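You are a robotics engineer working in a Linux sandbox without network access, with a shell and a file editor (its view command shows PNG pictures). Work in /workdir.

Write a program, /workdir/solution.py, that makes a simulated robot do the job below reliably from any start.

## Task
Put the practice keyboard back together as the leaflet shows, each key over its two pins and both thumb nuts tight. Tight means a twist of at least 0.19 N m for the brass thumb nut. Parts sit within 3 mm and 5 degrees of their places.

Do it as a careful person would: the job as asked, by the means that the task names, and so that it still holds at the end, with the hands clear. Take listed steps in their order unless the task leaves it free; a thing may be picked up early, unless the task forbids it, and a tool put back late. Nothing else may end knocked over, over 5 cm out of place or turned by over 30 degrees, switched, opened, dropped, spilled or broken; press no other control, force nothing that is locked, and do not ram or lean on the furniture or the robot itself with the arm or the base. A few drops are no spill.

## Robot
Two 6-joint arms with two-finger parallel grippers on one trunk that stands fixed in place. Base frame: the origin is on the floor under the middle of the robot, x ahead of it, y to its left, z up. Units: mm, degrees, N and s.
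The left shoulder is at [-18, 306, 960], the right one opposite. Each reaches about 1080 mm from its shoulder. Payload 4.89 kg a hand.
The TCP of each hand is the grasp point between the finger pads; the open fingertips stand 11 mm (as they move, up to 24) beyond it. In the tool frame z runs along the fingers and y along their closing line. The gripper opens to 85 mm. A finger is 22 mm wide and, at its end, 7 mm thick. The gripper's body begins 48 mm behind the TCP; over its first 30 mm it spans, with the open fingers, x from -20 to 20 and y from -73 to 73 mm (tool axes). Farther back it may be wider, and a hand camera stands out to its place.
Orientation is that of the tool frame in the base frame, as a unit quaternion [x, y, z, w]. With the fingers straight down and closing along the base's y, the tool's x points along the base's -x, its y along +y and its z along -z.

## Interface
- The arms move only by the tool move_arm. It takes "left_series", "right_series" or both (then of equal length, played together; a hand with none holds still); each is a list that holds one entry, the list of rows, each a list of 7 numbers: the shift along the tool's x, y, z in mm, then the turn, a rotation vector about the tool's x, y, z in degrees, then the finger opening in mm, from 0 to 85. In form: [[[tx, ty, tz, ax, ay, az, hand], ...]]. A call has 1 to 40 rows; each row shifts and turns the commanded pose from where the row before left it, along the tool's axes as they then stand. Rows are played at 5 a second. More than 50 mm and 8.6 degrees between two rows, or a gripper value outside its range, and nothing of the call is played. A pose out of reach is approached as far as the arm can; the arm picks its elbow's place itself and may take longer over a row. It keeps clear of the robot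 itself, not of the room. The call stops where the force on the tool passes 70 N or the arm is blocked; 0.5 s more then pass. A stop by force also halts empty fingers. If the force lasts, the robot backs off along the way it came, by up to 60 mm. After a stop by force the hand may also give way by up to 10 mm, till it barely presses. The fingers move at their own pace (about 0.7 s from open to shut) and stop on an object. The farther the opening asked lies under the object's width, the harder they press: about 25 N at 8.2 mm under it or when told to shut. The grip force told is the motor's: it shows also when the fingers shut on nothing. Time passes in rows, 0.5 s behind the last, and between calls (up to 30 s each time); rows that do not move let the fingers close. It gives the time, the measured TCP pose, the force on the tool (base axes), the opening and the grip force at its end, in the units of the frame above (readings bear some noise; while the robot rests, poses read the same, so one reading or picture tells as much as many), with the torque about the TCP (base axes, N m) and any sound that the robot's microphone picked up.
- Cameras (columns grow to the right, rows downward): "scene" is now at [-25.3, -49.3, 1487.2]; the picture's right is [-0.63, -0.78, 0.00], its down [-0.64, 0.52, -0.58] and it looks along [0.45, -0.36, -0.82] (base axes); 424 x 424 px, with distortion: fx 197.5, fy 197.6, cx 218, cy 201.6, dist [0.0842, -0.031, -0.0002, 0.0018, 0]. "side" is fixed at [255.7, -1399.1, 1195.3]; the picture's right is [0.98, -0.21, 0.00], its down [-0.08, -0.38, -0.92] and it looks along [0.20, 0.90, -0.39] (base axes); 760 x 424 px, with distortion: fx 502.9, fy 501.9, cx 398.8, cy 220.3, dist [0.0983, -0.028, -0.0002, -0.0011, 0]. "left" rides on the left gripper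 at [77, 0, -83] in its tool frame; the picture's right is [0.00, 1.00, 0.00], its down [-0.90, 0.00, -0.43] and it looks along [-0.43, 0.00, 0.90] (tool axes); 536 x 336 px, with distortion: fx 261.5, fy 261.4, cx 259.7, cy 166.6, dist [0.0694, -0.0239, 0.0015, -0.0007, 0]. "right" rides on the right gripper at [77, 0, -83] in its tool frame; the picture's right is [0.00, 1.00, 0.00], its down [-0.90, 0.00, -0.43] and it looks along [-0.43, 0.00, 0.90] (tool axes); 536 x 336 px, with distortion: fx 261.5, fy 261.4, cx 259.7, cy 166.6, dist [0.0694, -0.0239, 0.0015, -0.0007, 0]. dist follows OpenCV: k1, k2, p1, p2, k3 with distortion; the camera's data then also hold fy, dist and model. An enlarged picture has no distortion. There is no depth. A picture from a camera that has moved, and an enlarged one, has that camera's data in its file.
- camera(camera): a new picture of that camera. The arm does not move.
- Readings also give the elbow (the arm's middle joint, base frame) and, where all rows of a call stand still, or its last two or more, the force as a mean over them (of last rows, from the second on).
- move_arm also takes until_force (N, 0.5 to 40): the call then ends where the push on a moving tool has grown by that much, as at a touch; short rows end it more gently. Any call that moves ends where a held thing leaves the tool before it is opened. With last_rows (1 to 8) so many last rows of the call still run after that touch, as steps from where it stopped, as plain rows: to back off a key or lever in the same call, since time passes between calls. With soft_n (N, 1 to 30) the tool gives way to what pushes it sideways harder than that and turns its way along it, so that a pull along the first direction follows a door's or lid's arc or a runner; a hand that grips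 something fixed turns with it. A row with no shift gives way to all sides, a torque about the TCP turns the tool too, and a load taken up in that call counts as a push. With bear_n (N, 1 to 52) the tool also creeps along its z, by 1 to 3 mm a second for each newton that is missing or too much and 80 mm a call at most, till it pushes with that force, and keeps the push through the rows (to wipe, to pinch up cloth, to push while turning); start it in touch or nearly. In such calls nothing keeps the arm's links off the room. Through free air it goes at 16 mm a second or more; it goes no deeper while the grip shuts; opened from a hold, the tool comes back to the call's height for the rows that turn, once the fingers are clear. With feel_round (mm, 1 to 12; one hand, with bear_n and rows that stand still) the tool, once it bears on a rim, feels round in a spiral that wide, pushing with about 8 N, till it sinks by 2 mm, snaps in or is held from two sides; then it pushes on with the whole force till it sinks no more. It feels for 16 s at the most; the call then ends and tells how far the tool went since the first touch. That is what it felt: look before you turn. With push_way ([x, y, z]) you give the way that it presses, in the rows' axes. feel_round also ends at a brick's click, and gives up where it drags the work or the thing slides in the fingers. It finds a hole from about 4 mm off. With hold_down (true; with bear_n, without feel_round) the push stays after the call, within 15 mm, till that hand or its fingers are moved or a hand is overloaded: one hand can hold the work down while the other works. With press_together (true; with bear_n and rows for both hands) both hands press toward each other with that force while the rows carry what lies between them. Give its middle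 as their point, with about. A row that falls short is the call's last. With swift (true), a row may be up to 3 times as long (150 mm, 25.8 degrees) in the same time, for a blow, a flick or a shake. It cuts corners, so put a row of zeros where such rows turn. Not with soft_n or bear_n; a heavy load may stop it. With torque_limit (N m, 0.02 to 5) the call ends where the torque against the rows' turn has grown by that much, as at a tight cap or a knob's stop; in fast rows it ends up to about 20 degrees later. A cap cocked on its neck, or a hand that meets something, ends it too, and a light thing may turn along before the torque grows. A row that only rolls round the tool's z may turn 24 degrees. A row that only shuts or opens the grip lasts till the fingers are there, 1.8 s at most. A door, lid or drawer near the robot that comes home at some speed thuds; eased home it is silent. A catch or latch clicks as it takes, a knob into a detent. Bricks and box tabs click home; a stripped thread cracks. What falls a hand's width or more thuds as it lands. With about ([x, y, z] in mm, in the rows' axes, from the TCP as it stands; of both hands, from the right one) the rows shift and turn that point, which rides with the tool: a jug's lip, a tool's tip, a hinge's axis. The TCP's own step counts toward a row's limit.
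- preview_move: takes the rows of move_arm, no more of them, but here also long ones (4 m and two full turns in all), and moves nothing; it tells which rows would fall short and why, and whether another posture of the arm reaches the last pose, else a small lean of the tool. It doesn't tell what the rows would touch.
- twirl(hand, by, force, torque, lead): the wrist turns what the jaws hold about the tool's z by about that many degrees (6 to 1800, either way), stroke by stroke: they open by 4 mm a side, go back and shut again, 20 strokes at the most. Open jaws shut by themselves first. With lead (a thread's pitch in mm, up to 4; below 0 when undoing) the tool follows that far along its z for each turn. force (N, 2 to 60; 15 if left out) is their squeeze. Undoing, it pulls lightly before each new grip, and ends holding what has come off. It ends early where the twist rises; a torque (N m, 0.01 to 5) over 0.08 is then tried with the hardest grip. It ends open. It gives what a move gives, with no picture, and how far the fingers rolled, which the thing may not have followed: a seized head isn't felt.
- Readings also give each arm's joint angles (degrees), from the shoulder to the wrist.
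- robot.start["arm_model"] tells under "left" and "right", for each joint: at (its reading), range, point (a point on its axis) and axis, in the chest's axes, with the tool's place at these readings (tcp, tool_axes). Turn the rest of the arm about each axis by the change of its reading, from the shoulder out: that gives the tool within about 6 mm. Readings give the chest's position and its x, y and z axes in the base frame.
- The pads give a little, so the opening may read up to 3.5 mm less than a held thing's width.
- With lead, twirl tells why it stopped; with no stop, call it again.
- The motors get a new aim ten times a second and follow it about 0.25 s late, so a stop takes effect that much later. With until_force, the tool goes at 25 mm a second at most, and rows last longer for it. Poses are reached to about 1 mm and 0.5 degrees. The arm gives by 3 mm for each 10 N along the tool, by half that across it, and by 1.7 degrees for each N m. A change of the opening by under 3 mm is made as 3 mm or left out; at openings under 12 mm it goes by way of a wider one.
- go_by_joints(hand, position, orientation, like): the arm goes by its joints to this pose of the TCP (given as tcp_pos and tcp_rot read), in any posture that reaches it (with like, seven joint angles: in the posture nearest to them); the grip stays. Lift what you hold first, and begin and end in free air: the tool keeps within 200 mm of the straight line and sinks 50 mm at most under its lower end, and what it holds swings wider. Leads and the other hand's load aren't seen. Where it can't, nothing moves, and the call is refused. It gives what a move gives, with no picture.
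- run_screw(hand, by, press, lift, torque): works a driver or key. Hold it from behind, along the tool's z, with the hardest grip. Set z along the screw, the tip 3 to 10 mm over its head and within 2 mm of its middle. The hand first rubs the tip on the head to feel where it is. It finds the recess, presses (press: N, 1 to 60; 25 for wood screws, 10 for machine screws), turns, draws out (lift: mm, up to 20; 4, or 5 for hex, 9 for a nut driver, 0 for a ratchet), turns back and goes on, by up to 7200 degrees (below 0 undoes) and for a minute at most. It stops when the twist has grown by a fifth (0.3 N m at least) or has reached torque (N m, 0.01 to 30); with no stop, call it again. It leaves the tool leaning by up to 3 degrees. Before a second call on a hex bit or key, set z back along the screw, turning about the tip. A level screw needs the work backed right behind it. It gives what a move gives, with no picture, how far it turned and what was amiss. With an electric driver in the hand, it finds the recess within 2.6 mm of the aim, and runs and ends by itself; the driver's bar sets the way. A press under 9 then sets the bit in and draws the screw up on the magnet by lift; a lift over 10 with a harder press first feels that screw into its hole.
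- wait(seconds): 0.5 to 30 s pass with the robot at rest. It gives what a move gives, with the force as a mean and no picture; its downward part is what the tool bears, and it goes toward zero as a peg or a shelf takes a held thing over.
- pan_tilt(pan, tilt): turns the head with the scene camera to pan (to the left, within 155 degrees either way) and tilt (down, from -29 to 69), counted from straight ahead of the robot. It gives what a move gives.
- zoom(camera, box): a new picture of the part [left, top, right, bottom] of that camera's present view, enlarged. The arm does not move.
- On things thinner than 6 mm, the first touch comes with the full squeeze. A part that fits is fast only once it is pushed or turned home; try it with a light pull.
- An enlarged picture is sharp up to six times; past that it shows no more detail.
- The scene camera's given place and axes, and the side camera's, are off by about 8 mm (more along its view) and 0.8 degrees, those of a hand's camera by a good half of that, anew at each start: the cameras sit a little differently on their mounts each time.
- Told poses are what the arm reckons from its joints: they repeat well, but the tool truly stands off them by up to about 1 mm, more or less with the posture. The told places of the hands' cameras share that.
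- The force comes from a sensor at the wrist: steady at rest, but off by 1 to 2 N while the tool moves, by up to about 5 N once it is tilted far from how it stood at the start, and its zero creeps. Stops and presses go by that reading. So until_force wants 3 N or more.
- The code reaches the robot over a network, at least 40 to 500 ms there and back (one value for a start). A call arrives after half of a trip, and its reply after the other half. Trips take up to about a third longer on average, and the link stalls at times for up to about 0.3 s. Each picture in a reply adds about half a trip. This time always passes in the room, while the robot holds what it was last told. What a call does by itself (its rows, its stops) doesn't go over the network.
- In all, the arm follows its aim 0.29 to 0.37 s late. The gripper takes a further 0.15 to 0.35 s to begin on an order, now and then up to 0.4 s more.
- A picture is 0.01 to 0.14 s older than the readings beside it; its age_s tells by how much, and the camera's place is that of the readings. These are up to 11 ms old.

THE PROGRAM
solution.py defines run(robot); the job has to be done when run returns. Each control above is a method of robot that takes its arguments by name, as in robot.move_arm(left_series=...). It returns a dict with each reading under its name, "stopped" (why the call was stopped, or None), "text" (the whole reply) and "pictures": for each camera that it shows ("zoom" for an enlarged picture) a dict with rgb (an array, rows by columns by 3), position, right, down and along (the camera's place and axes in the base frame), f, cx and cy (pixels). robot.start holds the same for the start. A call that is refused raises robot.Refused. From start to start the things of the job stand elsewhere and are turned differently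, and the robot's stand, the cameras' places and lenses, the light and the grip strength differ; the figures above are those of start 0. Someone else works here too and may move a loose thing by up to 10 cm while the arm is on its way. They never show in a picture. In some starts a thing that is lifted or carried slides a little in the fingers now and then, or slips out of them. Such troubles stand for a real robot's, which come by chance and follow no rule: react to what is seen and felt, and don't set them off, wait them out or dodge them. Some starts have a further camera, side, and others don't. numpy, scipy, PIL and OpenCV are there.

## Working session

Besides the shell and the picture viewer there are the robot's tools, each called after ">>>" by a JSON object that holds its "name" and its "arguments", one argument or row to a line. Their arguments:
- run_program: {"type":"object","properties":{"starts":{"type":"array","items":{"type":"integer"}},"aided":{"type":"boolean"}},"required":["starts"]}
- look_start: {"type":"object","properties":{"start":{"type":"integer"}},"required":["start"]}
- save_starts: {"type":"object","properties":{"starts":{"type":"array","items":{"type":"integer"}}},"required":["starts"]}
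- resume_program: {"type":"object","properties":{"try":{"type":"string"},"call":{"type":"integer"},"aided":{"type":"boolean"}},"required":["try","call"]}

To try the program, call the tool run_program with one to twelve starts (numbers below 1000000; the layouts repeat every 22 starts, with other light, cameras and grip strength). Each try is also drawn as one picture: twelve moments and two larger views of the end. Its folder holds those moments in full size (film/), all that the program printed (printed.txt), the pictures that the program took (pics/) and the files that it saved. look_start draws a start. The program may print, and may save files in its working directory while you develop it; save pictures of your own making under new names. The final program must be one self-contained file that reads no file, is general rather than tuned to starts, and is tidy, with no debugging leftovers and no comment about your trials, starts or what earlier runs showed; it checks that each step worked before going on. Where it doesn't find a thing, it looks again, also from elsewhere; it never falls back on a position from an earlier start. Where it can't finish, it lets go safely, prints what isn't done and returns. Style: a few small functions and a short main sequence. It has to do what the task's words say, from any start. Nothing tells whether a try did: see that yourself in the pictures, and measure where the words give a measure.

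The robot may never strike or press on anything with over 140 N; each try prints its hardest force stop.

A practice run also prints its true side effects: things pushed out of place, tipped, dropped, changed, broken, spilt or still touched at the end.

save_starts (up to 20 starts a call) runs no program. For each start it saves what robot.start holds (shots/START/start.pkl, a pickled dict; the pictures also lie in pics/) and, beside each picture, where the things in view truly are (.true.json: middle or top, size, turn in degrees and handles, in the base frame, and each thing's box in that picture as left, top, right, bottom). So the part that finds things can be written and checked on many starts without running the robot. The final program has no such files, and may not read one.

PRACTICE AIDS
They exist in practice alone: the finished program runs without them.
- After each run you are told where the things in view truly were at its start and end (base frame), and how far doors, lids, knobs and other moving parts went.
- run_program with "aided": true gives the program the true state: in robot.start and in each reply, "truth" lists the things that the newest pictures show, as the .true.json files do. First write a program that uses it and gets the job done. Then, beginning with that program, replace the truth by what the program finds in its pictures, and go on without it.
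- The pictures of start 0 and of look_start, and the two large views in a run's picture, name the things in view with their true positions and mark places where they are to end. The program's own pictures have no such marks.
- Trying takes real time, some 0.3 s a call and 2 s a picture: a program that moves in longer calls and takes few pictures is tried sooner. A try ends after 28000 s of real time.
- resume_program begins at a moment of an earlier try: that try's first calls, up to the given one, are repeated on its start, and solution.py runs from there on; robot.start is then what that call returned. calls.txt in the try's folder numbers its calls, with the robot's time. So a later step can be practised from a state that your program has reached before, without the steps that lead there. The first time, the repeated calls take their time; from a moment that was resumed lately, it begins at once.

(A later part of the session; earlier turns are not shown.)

View /workdir/view/m.png

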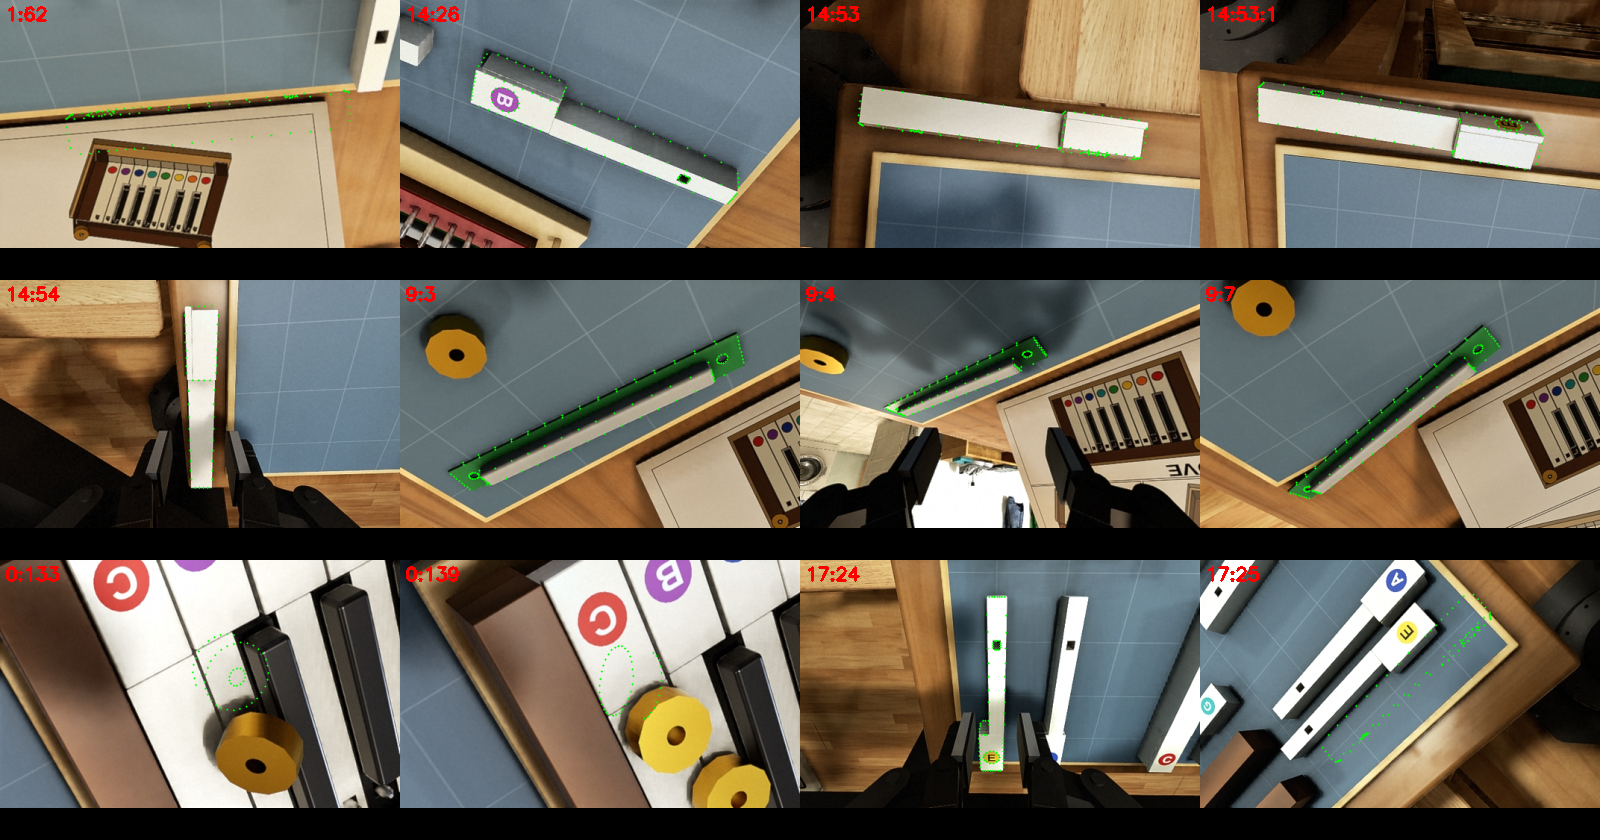

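```bash
cd /workdir && wc -l src/*.py && cat src/a_core.py src/b_shapes.py
```

```text
   90 src/a_core.py
  122 src/b_shapes.py
  165 src/c_arm.py
   31 src/d_mat.py
  119 src/e_fit.py
  125 src/f_find.py
  180 src/g_plan.py
  192 src/h_look.py
  226 src/i_act.py
   37 src/x_dev.py
   15 src/y_main.py
 1302 total
"""Puts the practice keyboard back together in the order of its leaflet.

Lengths are in mm and angles in degrees. A pose is a 4 x 4 matrix in the base frame.
Things are found by fitting the edges of their shapes to the hand cameras' pictures.
"""
import functools
import itertools

import cv2
import numpy as np
from scipy import ndimage
from scipy.optimize import least_squares
from scipy.spatial.transform import Rotation

inv = np.linalg.inv
norm = np.linalg.norm


class Trouble(Exception):
    """A step did not work out."""


# ---------------------------------------------------------------- poses

def shift(x=0.0, y=0.0, z=0.0):
    pose = np.eye(4)
    pose[:3, 3] = x, y, z
    return pose


def turn(x=0.0, y=0.0, z=0.0):
    pose = np.eye(4)
    pose[:3, :3] = cv2.Rodrigues(np.radians([x, y, z]).astype(float))[0]
    return pose


def from_six(six):
    return shift(*six[:3]) @ turn(*six[3:6])


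def to_six(pose):
    return np.r_[pose[:3, 3], Rotation.from_matrix(pose[:3, :3]).as_rotvec(degrees=True)]


def apply(pose, points):
    return np.asarray(points, float) @ pose[:3, :3].T + pose[:3, 3]


def unit(vectors):
    return vectors / np.maximum(norm(vectors, axis=-1, keepdims=True), 1e-9)


def heading(vector):
    return np.degrees(np.arctan2(vector[1], vector[0]))


def angle(a, b):
    return np.degrees(np.arccos(np.clip(unit(np.asarray(a, float)) @ unit(np.asarray(b, float)), -1, 1)))


def at_height(pose, z):
    return shift(z=z - pose[2, 3]) @ pose


def corners(boxes):
    """The corners of boxes given as (x0, x1, y0, y1, z0, z1)."""
    return np.array([c for b in boxes for c in itertools.product(b[0:2], b[2:4], b[4:6])], float)


def to_walls(points, boxes):
    """The way from each point to the boxes' low and high walls, by axis, box and point."""
    walls, points = np.asarray(boxes, float).T.copy()[..., None], points.T.copy()[:, None]
    return walls[0::2] - points, walls[1::2] - points


def distance(points, boxes):
    """Each point's distance from the nearest box; below zero inside it."""
    low, high = to_walls(points, boxes)
    out = np.maximum(low, -high)
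    return (norm(np.maximum(out, 0), axis=0) + np.minimum(out.max(0), 0)).min(0)


def blocked(points, eye, boxes, grow):
    """Which points the boxes, grown all round, hide from the eye."""
    low, high = to_walls(points, boxes)
    ray = (eye - points + 1e-9).T.copy()[:, None]
    a, b = (low - grow) / ray, (high + grow) / ray
    return (np.maximum(np.minimum(a, b).max(0), 0) < np.minimum(np.maximum(a, b).min(0), 1)).any(0)


# ---------------------------------------------------------------- the kit's shapes

def box_edges(boxes, spacing):
    """Samples of the outer edges of joined boxes: rows of point, direction and the two faces' normals."""
    axes, rows = np.eye(3), []
    for box, k, i, j in itertools.product(np.reshape(boxes, (-1, 3, 2)), range(3), (0, 1), (0, 1)):
        a, b = (k + 1) % 3, (k + 2) % 3
        length = box[k, 1] - box[k, 0]
        count = int(max(length / spacing, min(length / (1.7, 3, 5)[k], 8)))
        for along in np.linspace(*box[k], count + 2)[1:-1]:
            point = axes[k] * along + axes[a] * box[a, i] + axes[b] * box[b, j]
            rows.append([point, axes[k], axes[a] * (2 * i - 1), axes[b] * (2 * j - 1)])
    rows = np.array(rows)
    aside = 0.2 * (rows[:, 2] - rows[:, 3])
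    return rows[(distance(rows[:, 0] + aside, boxes) > 0) & (distance(rows[:, 0] - aside, boxes) > 0)]


def ring(x, y, z, radius, face=1, rim=False):
    """Edge samples of a circle on an upper or lower face, or round its rim."""
    rows = []
    for a in np.linspace(0, 2 * np.pi, 30 if rim else 14, endpoint=False):
        out, up = np.array([np.cos(a), np.sin(a), 0]), (0, 0, face)
        rows.append([out * radius + (x, y, z), np.cross(up, out), out if rim else up, up])
    return np.array(rows)


def slot(x, y, z, width, length, face=1):
    """Edge samples of a rectangular hole in an upper or lower face."""
    rows = box_edges([(x - width / 2, x + width / 2, y - length / 2, y + length / 2, z - 1, z)], max(1.8, length / 6))
    rows = rows[rows[:, 0, 2] == z]
    rows[:, 2:] = 0, 0, face
    return rows


class Shape:
    """A thing's solid, the edges that show on it, and its marks: spots with a colour of their own.

    A part's y runs along it and its z up. The fingers close along x on its last box.
    """

    def __init__(self, name, colour, boxes, lines=(), marks=(), spacing=12.0, solid=True):
        self.name, self.colour, self.boxes, self.marks = name, colour, np.array(boxes, float), marks
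        outline = box_edges(self.boxes, spacing)
        self.edges = np.vstack([*[outline] * solid, *lines])
        self.corners = corners(boxes)
        self.skin = np.vstack([self.corners, outline[:, 0]])
        self.size = np.ptp(self.corners, axis=0)
        self.middle = self.corners.min(0) + self.size / 2


class Thing:
    def __init__(self, shape, pose):
        self.shape, self.pose = shape, pose

    @property
    def middle(self):
        return apply(self.pose, self.shape.middle)

    @property
    def corners(self):
        return apply(self.pose, self.shape.corners)

    def distance(self, points):
        return distance(apply(inv(self.pose), points), self.shape.boxes)

    def gap(self, other):
        return min(a.distance(apply(b.pose, b.shape.skin)).min() for a, b in ((self, other), (other, self)))

    def overlaps(self, other):
        spine = self.shape.middle + np.linspace(-0.35, 0.35, 9)[:, None] * self.shape.size * (0, 1, 0)
        return other.distance(apply(self.pose, spine)).min() < 2


def hole(x, y, z):
    return (x, y, z), (x, y - 14 * np.sign(y), z), 1 if z else -1, 'hole'


def white_key(name, dot, offset, tail):
    return Shape(f'{name} dot key', 'white',
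                 [(-11.25, 11.25, -78, -32, 0, 20), (offset - tail / 2, offset + tail / 2, -32, 82, 0, 20)],
                 [ring(0, -60, 20, 7.75), slot(offset, 50, 20, 5.5, 6.4), slot(offset, 50, 0, 5.5, 6.4, -1),
                  slot(0, -54, 0, 6.5, 14, -1)],
                 [((x, -60, 20), (x, -44, 20), 1, dot) for x in (-6, 6)]
                 + [hole(offset, 50, 20), hole(offset, 50, 0), hole(0, -54, 0)])


MAT = Shape('mat', None, [(-439.5, 439.5, -189.5, 189.5, -9, 0)], [slot(0, 0, 0, 867.4, 367.4)], spacing=30)
FRAME = Shape('key frame', 'red', [(-122, 122, -88, 88, 0, 14), (-94, 94, -66, -8, 14, 26.5), (-94, 94, 38, 62, 14, 26.5)],
              [slot(0, -37, 14, 188, 58), slot(0, 50, 14, 188, 24), ring(-106, 72, 76, 2), ring(106, 72, 76, 2)], spacing=8)
PINS = Shape('pins', None, [(-109, -103, 69, 75, 14, 76), (103, 109, 69, 75, 14, 76), (-89, 85, 48, 52, 26.5, 54),
                            (-76, 53, -20, -14, 26.5, 37.5)])
KEYS = [white_key('red', 'red', -4.7, 13.1), white_key('orange', 'orange', 0, 13.1),
        white_key('yellow', 'yellow', 4.7, 13.1), white_key('green', 'green', -5.04, 12.43),
        white_key('teal', 'teal', -1.68, 12.43), white_key('blue', 'blue', 1.68, 12.43),
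        white_key('purple', 'purple', 5.04, 12.43), white_key('wide red', 'red', 0, 22.5)]
BLACK = Shape('black key', 'black', [(-6, 6, -31, 82, 0, 20), (-5.5, 5.5, -30, 42, 20, 31)],
              [slot(0, 6, 32, 8, 69), slot(0, 50, 20, 5.6, 6.8), slot(0, 50, 0, 5.6, 6.8, -1)])
STRIP = Shape('contact strip', 'green', [(-12, 12, -90, 90, 0, 1.8), (-6, 6, -72, 72, 1.8, 9.8)],
              [ring(0, y, 1.8, 3) for y in (-80, 80)], [((0, y, 1.8), (0, y / 2, 9.8), 1, 'green') for y in (-86, 86)])
CHEEK = Shape('cheek block', 'brown', [(-11, 11, -78, 82, 0, 34)], [ring(0, 71.5, 34, 3.7)],
              [hole(0, 72, 34), hole(0, 72, 0), hole(0, -54, 0)])
RAIL = Shape('rail', 'brown', [(-11, 11, -117, 117, 0, 12)], [ring(0, y, 12, 3.7) for y in (-106, 106)],
             [hole(0, y, 12) for y in (-106, 106)])
NUT = Shape('thumb nut', 'brass', [(-9, 9, -9, 9, 0, 12), (-3, 3, -12.3, 12.3, 0, 12), (-12.3, 12.3, -3, 3, 0, 12)],
            [ring(0, 0, 12, 12.65, rim=True), ring(0, 0, 0, 12.6, -1, rim=True), ring(0, 0, 12, 3.25)],
            solid=False)
TABLE = Shape('table', None, [(-480, 480, -220, 600, -40, -9), (-700, 700, 305, 600, -9, 110)], spacing=60)
LEAFLET = Shape('leaflet', None, [(-165, 335, 0, 150, -80, 340)], spacing=15)
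TWINS = {STRIP: (0, 180), RAIL: (0, 180), NUT: range(0, 360, 30)}

THREAD_STARTS = [shift(x, 72, 67) for x in (-106, 106)]
THREAD_LENGTH, THREAD_PITCH, TIGHT = 6.0, 1.0, 0.3

# The leaflet's steps: a part, its seat on the frame, and how far over the seat it meets its first pin.
STEPS = ([(STRIP, shift(0, 15, 14) @ turn(z=90), 9)]
         + [(key, shift(-82.25 + 23.5 * k, 0, 26.5), 27.5) for k, key in enumerate(KEYS)]
         + [(BLACK, shift(x, 0, 26.5), 27.5) for x in (-72.85, -44.65, -3.36, 23.5, 50.36)]
         + [(CHEEK, shift(x, 0.3, 15), 61) for x in (-106, 106)]
         + [(RAIL, shift(0, 72, 49) @ turn(z=90), 27)]
         + [(NUT, start, 9) for start in THREAD_STARTS])
```

```bash
cd /workdir && cat src/c_arm.py src/d_mat.py src/e_fit.py
```

```text
# ---------------------------------------------------------------- arms and cameras

UP = np.array([0.0, 0.0, 1.0])
DOWN = turn(y=180)
CAMERA = shift(77, 0, -83) @ turn(y=-25.4) @ turn(z=90)
WIDE_OPEN = 85.0


def tip_reach(opening):
    """How far the fingertips stand beyond the TCP."""
    return np.sqrt(58.0 ** 2 - (opening / 2 - 5) ** 2) - 33.7


def hand_boxes(opening):
    """Pads, finger backs, linkage, body and camera, in the tool's axes."""
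    y, z = opening / 2, tip_reach(opening)
    side = [(-11, 11, y, y + 7, z - 38, z), (-8, 8, y + 7, y + 13.5, z - 38, z - 6.5),
            (-18, 18, max(y - 8, min(y, 13)), y + 33, z - 56, z - 39), (-19, 19, min(y, 13), 65 + y / 4, -90, z - 56)]
    other = [(x0, x1, -y1, -y0, z0, z1) for x0, x1, y0, y1, z0, z1 in side]
    return side + other + [(-20, 20, -15, 15, -90, -50), (-40, 40, -40, 40, -200, -90), (40, 100, -16, 16, -125, -80)]


class View:
    """An enlarged picture, with the camera that took it."""

    def __init__(self, picture, arm=None):
        self.rgb = picture['rgb'].astype(np.float32)
        self.f, self.centre = picture['f'], np.array([picture['cx'], picture['cy']])
        self.size = np.array(self.rgb.shape[1::-1])
        self.told = shift(*picture['position'])
        axes = np.column_stack([picture[k] for k in ('right', 'down', 'along')])
        self.told[:3, :3] = Rotation.from_matrix(axes).as_matrix()
        self.mount = arm.mount if arm else np.eye(4)
        self.tool = arm.pose if arm else None
        self.fingers = [hand_boxes(arm.width + 6 * (k % 4 > 1))[k] for k in range(8)] if arm else None

    @property
    def pose(self):
        return self.told @ self.mount

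    def project(self, points):
        pose = self.pose
        local = (points - pose[:3, 3]) @ pose[:3, :3]
        return local[..., :2] / np.maximum(local[..., 2:], 1.0) * self.f + self.centre

    def shows(self, points):
        """Which points lie in the picture and not behind the fingers."""
        pixels = self.project(points)
        inside = ((pixels > 2) & (pixels < self.size - 3)).all(1)
        if self.fingers and inside.any():
            back = inv(self.tool)
            inside[inside] = ~blocked(apply(back, points[inside]), apply(back, self.pose[:3, 3]), self.fingers, 0.8)
        return inside

    def colours(self, pixels):
        flat = pixels.reshape(len(pixels), -1, 2).astype(np.float32)
        found = cv2.remap(self.rgb, flat, None, cv2.INTER_LINEAR, borderMode=cv2.BORDER_REPLICATE)
        return found.reshape(*pixels.shape[:-1], 3)


class Arm:
    """One arm with its gripper and camera. `aim` is the commanded pose, `pose` the measured one,
    and `held` the part in the fingers, in the tool's axes."""

    def __init__(self, robot, name):
        self.robot, self.name = robot, name
        self.side = 1.0 if name == 'left' else -1.0
        self.base = np.add(robot.start['arm_model'][name]['point'][0], robot.start['chest position'])
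        self.lens = robot.start['pictures'][name]
        self.mount, self.calibrated, self.held = np.eye(4), False, None
        self.read(robot.start)
        self.aim, self.opening = self.pose.copy(), min(self.width, WIDE_OPEN)

    def read(self, reply):
        self.pose = shift(*reply[self.name + '_tcp_pos'])
        self.pose[:3, :3] = Rotation.from_quat(reply[self.name + '_tcp_rot']).as_matrix()
        self.width = reply[self.name + '_width']
        self.force = np.array(reply.get(self.name + '_mean force', reply[self.name + '_force']))
        self.reply = reply

    def posture(self, pose):
        """The span from shoulder to wrist, the wrist's two last angles, and the wrist's two joints."""
        mirror = np.array([1.0, -self.side, 1.0])
        y, z = pose[:3, 1] * mirror * -self.side, pose[:3, 2] * mirror
        wrist = (pose[:3, 3] - self.base) * mirror - 242 * z
        pan = np.arctan2(wrist[1], wrist[0]) - np.arcsin(min(1.0, 134 / norm(wrist[:2])))
        across = np.array([-np.sin(pan), np.cos(pan), 0.0])
        link = unit(np.cross(z, across))
        inner = wrist - 100 * link
        span = norm(inner) * np.sign(np.cross(inner, across)[2] - 60)
        roll = np.degrees(np.arctan2(link @ y, across @ y / max(norm(np.cross(z, across)), 1e-6)))
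        return span, angle(z, -across), roll, np.array([wrist, inner]) * mirror + self.base

    def reaches(self, pose):
        span, bend, roll, _ = self.posture(pose)
        return 135 < span < 808 and 25 < bend < 155 and abs(roll) < 171

    def raised(self, pose, height):
        """The pose, lifted till the hand and what it holds are over that height."""
        points = np.vstack([corners(hand_boxes(0))] + ([self.held.corners] if self.held else []))
        return shift(z=max(0.0, height - apply(pose, points)[:, 2].min())) @ pose

    def route(self, goal):
        """Poses from here to the goal, round the shoulder and within the wrist's roll."""
        start, poses = self.aim, []
        swing = np.cross(start[:3, 2], goal[:3, 2])
        swing = unit(swing) * angle(start[:3, 2], goal[:3, 2])
        rolls = self.posture(start)[2], self.posture(goal)[2]
        ends = start[:3, 3] - self.base, goal[:3, 3] - self.base
        nearest = min(norm(ends[0][:2]), norm(ends[1][:2]), 380)
        for t in np.linspace(0, 1, 13)[1:-1]:
            place = (1 - t) * ends[0] + t * ends[1]
            place[:2] *= max(1.0, nearest / norm(place[:2]))
            pose = turn(*swing * t) @ start
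            pose[:3, 3] = place + self.base
            missing = (1 - t) * rolls[0] + t * rolls[1] - self.posture(pose)[2]
            poses.append(pose @ turn(z=-self.side * missing))
        return poses + [goal]

    def move(self, poses, opening=None, step=40.0, rest=0, **options):
        """Goes through the poses in even rows. Tells why it was stopped, if it was."""
        self.opening = self.opening if opening is None else float(np.clip(opening, 0, WIDE_OPEN))
        poses = [self.aim] + list(poses)
        legs = [to_six(inv(a) @ b) for a, b in zip(poses, poses[1:])]
        marks = np.cumsum([0] + [max(norm(leg[:3]) / step, norm(leg[3:]) / 8, 1e-6) for leg in legs])
        stops = []
        for at in np.interp(np.linspace(0, marks[-1], int(np.ceil(marks[-1])) + 1), marks, range(len(marks))):
            k = min(int(at), len(legs) - 1)
            stops.append(poses[k] @ from_six(legs[k] * (at - k)))
        stops += stops[-1:] * rest
        rows = [[*to_six(inv(a) @ b).round(4).tolist(), self.opening] for a, b in zip(stops, stops[1:])]
        for first in range(0, len(rows), 40):
            self.read(self.robot.move_arm(**{self.name + '_series': [rows[first:first + 40]]}, **options))
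            self.aim = stops[min(first + 40, len(rows))]
            if self.reply['stopped']:
                self.aim = self.pose.copy()
                if "row's line" in self.reply['stopped']:
                    self.aim[:3, :3] = min(stops, key=lambda stop: norm((stop - self.pose)[:3, 3]))[:3, :3]
                break
        return self.reply['stopped']

    def go(self, *poses, **options):
        """A move through free air."""
        stopped = self.move(poses, **options)
        if stopped:
            raise Trouble(f'the {self.name} arm was {stopped}')

    def twirl(self, **options):
        self.read(self.robot.twirl(hand=self.name, **options))
        self.aim, self.opening = self.pose.copy(), self.width
        return self.reply['stopped']

    def look(self, points=None):
        """A picture of the whole view, or enlarged round the given points."""
        size = np.array(self.lens['rgb'].shape[1::-1])
        low, high = np.zeros(2), size
        if points is not None:
            local = apply(inv(self.pose @ CAMERA @ self.mount), points)
            pixels = local[:, :2] / np.maximum(local[:, 2:], 1.0) * self.lens['f'] + [self.lens['cx'], self.lens['cy']]
            low = np.clip(pixels.min(0) - 12, 0, size - 40)
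            high = np.clip(pixels.max(0) + 12, low + 40, size)
        reply = self.robot.zoom(camera=self.name, box=[int(v) for v in (*low, *high)])
        return View(reply['pictures']['zoom'], self)


MAT_HEIGHT = 759.0


def blueness(rgb):
    return (rgb[..., 2] - rgb[..., 0]) / (rgb[..., 2] + rgb[..., 0] + 20)


def ground_grid(pose, half_x, half_y, step):
    x, y = np.meshgrid(np.arange(-half_x, half_x + step, step), np.arange(-half_y, half_y + step, step))
    return apply(pose, np.stack([x, y, 0 * x], -1))


def spot_mat(view):
    """The mat is the rectangle that is blue inside and has wood round it. Its y points away from the robot."""
    eye, gaze = view.pose[:3, 3], view.pose[:3, 2]
    middle = eye + gaze * (MAT_HEIGHT - eye[2]) / gaze[2]
    best = (-np.inf, None)
    for yaw in np.arange(-180, 0, 2.0) + heading(middle):
        grid = ground_grid(shift(*middle) @ turn(z=yaw), 900, 650, 10)
        rgb = view.colours(view.project(grid))
        blue = blueness(rgb)
        vote = ((blue > -0.08) & (blue < 0.3) & (rgb.min(2) > 40)) - 1.0 * (blue < -0.15)
        sums = [cv2.boxFilter(vote, -1, tuple(int(side / 10) + rim for side in MAT.size[:2]), normalize=False)
                for rim in (-10, 0, 10)]
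        score = (sums[1] - 0.7 * sums[0]) - (sums[2] - sums[1])
        score[norm(grid - middle, axis=2) > 350] = -np.inf
        if score.max() > best[0]:
            best = (score.max(), shift(*grid.reshape(-1, 3)[score.argmax()]) @ turn(z=yaw))
    return best[1]


# ---------------------------------------------------------------- fitting shapes to pictures

def in_sight(thing, points, view, others):
    """Which of a thing's own points the view shows."""
    eye, world = view.pose[:3, 3], apply(thing.pose, points)
    seen = view.shows(world) & ~blocked(points, apply(inv(thing.pose), eye), thing.shape.boxes, -0.1)
    for other in others:
        if seen.any() and norm(other.middle - thing.middle) < (max(other.shape.size) + max(thing.shape.size)) * 0.6:
            back = inv(other.pose)
            seen[seen] = ~blocked(apply(back, world[seen]), apply(back, eye), other.shape.boxes, 0.5)
    return seen


def edge_profiles(thing, view, others, reach):
    """For each edge sample in sight: the contrast along a line across it, that line's step in mm,
    a pixel's size there, and how the sample moves along the line as the thing moves about its middle."""
    edges, eye = thing.shape.edges, apply(inv(thing.pose), view.pose[:3, 3])
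    facing = np.einsum('nkj,nj->nk', edges[:, 2:], unit(eye - edges[:, 0]))
    edges = edges[(facing.max(1) > 0) & (abs(facing.min(1) - 0.06) > 0.06)]
    edges = edges[in_sight(thing, edges[:, 0], view, others)]
    if not len(edges):
        return None
    points, ray = edges[:, 0], edges[:, 0] - eye
    across = unit(np.cross(edges[:, 1], ray))
    pixels, ahead, aside = (view.project(apply(thing.pose, points + d)) for d in (0, edges[:, 1], across))
    along = unit(ahead - pixels)
    normal = along[:, ::-1] * [1, -1]
    per_mm = ((aside - pixels) * normal).sum(1)
    step = np.maximum(reach / 24, 0.4 / abs(per_mm))
    line = pixels[:, None] + np.arange(-24, 25)[:, None] * (normal * (step * per_mm)[:, None])[:, None]
    rgb = view.colours(line[:, None] + np.array([-1.3, 0, 1.3])[:, None, None] * along[:, None, None]).mean(1)
    slope = norm(ndimage.gaussian_filter1d(np.sqrt(rgb + 15), 1.3, axis=1, order=1), axis=2)
    contrast = slope / np.minimum(step * abs(per_mm), 1.0)[:, None]
    lever = np.radians(np.cross(points - thing.shape.middle, across))
    return contrast, step, 1 / abs(per_mm), np.hstack([across, lever])


def edge_peaks(contrast, step):
    """The places (mm) and weights (0 to 1) of the clearest edges on each line."""
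    left, mid, right = contrast[:, :-2], contrast[:, 1:-1], contrast[:, 2:]
    height = mid * ((mid > left) & (mid >= right))
    best = np.argsort(-height, axis=1)[:, :5]
    left, mid, right, height = (np.take_along_axis(a, best, 1) for a in (left, mid, right, height))
    places = best - 23 + 0.5 * (left - right) / np.minimum(left - 2 * mid + right, -1e-6)
    return places.clip(-24, 24) * step[:, None], height ** 2 / (height ** 2 + 0.4 ** 2)


def coarse_step(places, weights, pixel, motion, slack):
    """The move within the slack that lays most samples on edges, by a narrowing random search."""
    draw, moves = np.random.default_rng(0), np.zeros((1, 6))
    squares = np.float32(np.arange(-60, 61) / 3 - places.T.copy()[..., None]) ** 2
    for blur, spread in ((2.0, 0.6), (1.5, 0.3), (1.0, 0.15), (0.7, 0.07)):
        width = np.float32(np.maximum(blur, 0.7 * pixel))[:, None]
        gain = np.exp((np.float32(np.log(weights.T + 1e-6))[..., None] - squares * (0.5 / width ** 2)).max(0))
        tries = moves[draw.integers(len(moves), size=700)] + draw.normal(size=(700, 6)) * slack * spread
        tries = np.vstack([moves, tries])
        index = (np.float32(motion) @ np.float32(3 * tries.T) + 60.5).clip(0, 120).astype(np.int32)
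        score = gain.take(index + 121 * np.arange(len(gain))[:, None]).mean(0) - 0.01 * ((tries / slack) ** 2).sum(1)
        moves = tries[np.argsort(-score)[:25]]
    return moves[0]


def fine_step(places, weights, pixel, motion, slack, gone):
    """The least-squares move onto the nearest edges, and the share of samples that then lie on one."""
    move = np.zeros(6)
    for blur in (1.0, 0.7, 0.5, 0.35, 0.25, 0.25):
        width = np.maximum(blur, 0.6 * pixel)
        share = weights * np.exp(-0.5 * ((places - (motion @ move)[:, None]) / width[:, None]) ** 2)
        share /= share.sum(1, keepdims=True) + 0.15
        trust = share / (0.5 + pixel[:, None]) ** 2 * 4
        move = np.linalg.solve(motion.T * trust.sum(1) @ motion + np.diag(slack ** -2.0),
                               motion.T @ (trust * places).sum(1) - gone * slack ** -2.0)
    miss = (places - (motion @ move)[:, None]) / np.maximum(0.5, 0.8 * pixel)[:, None]
    return move, (weights * np.exp(-0.5 * miss ** 2)).max(1).sum() / (len(miss) + 5)


def fit(thing, views, slack, others=(), searches=1):
    """Moves a copy of the thing onto its edges in the views, by about the slack (mm and degrees, in
    its own axes). Gives the share of its edges that were found, and the copy."""
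    slack, centre = np.array(slack, float), shift(*thing.shape.middle)
    fitted, support = Thing(thing.shape, thing.pose), 0.0
    for coarse in [True] * searches + [False] * 2:
        reach = min(20.0, 2.2 * slack[:3].max()) if coarse else 2.5
        found = [p for p in (edge_profiles(fitted, view, others, reach) for view in views) if p]
        if not found:
            return 0.0, fitted
        contrast, step, pixel, motion = (np.concatenate(column) for column in zip(*found))
        places, weights = edge_peaks(contrast, step)
        if coarse:
            move = coarse_step(places, weights, pixel, motion, slack)
        else:
            gone = to_six(inv(thing.pose @ centre) @ fitted.pose @ centre)
            move, support = fine_step(places, weights, pixel, motion, slack, gone)
        fitted.pose = fitted.pose @ centre @ from_six(move) @ inv(centre)
    return support, fitted


def best(scored):
    return max(scored, key=lambda pair: pair[0], default=(0.0, None))


def solve_mount(mount, frame, views):
    """Corrects a camera's mount in place so that its views agree on the frame's pose.
    Gives that pose and how many of the views agree."""
    fits = [best(fit(Thing(FRAME, frame @ shift(x, y)), [view], (9, 9, 6, 1, 1, 2), searches=2)
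                 for x in (-14, 0, 14) for y in (-14, 0, 14)) for view in views]
    pixels = [(view, view.project(seen.corners)) for view, (support, seen) in zip(views, fits) if support > 0.55]
    level = shift(*frame[:3, 3]) @ turn(z=heading(frame[:3, 0]))

    def misses(x):
        mount[:] = from_six(x[:6])
        points = apply(level @ from_six(x[6:]), FRAME.corners)
        rows = [(view.project(points) - seen).ravel() * 300 / view.f for view, seen in pixels]
        return np.concatenate([x[:3] / 5, x[3:6] / 0.5, x[9:11] / 0.5] + rows)

    solution = least_squares(misses, np.zeros(12), loss='soft_l1', f_scale=0.5).x
    return level @ from_six(solution[6:]), (misses(solution)[8:].reshape(-1, 48).std(1) < 0.8).sum()
```

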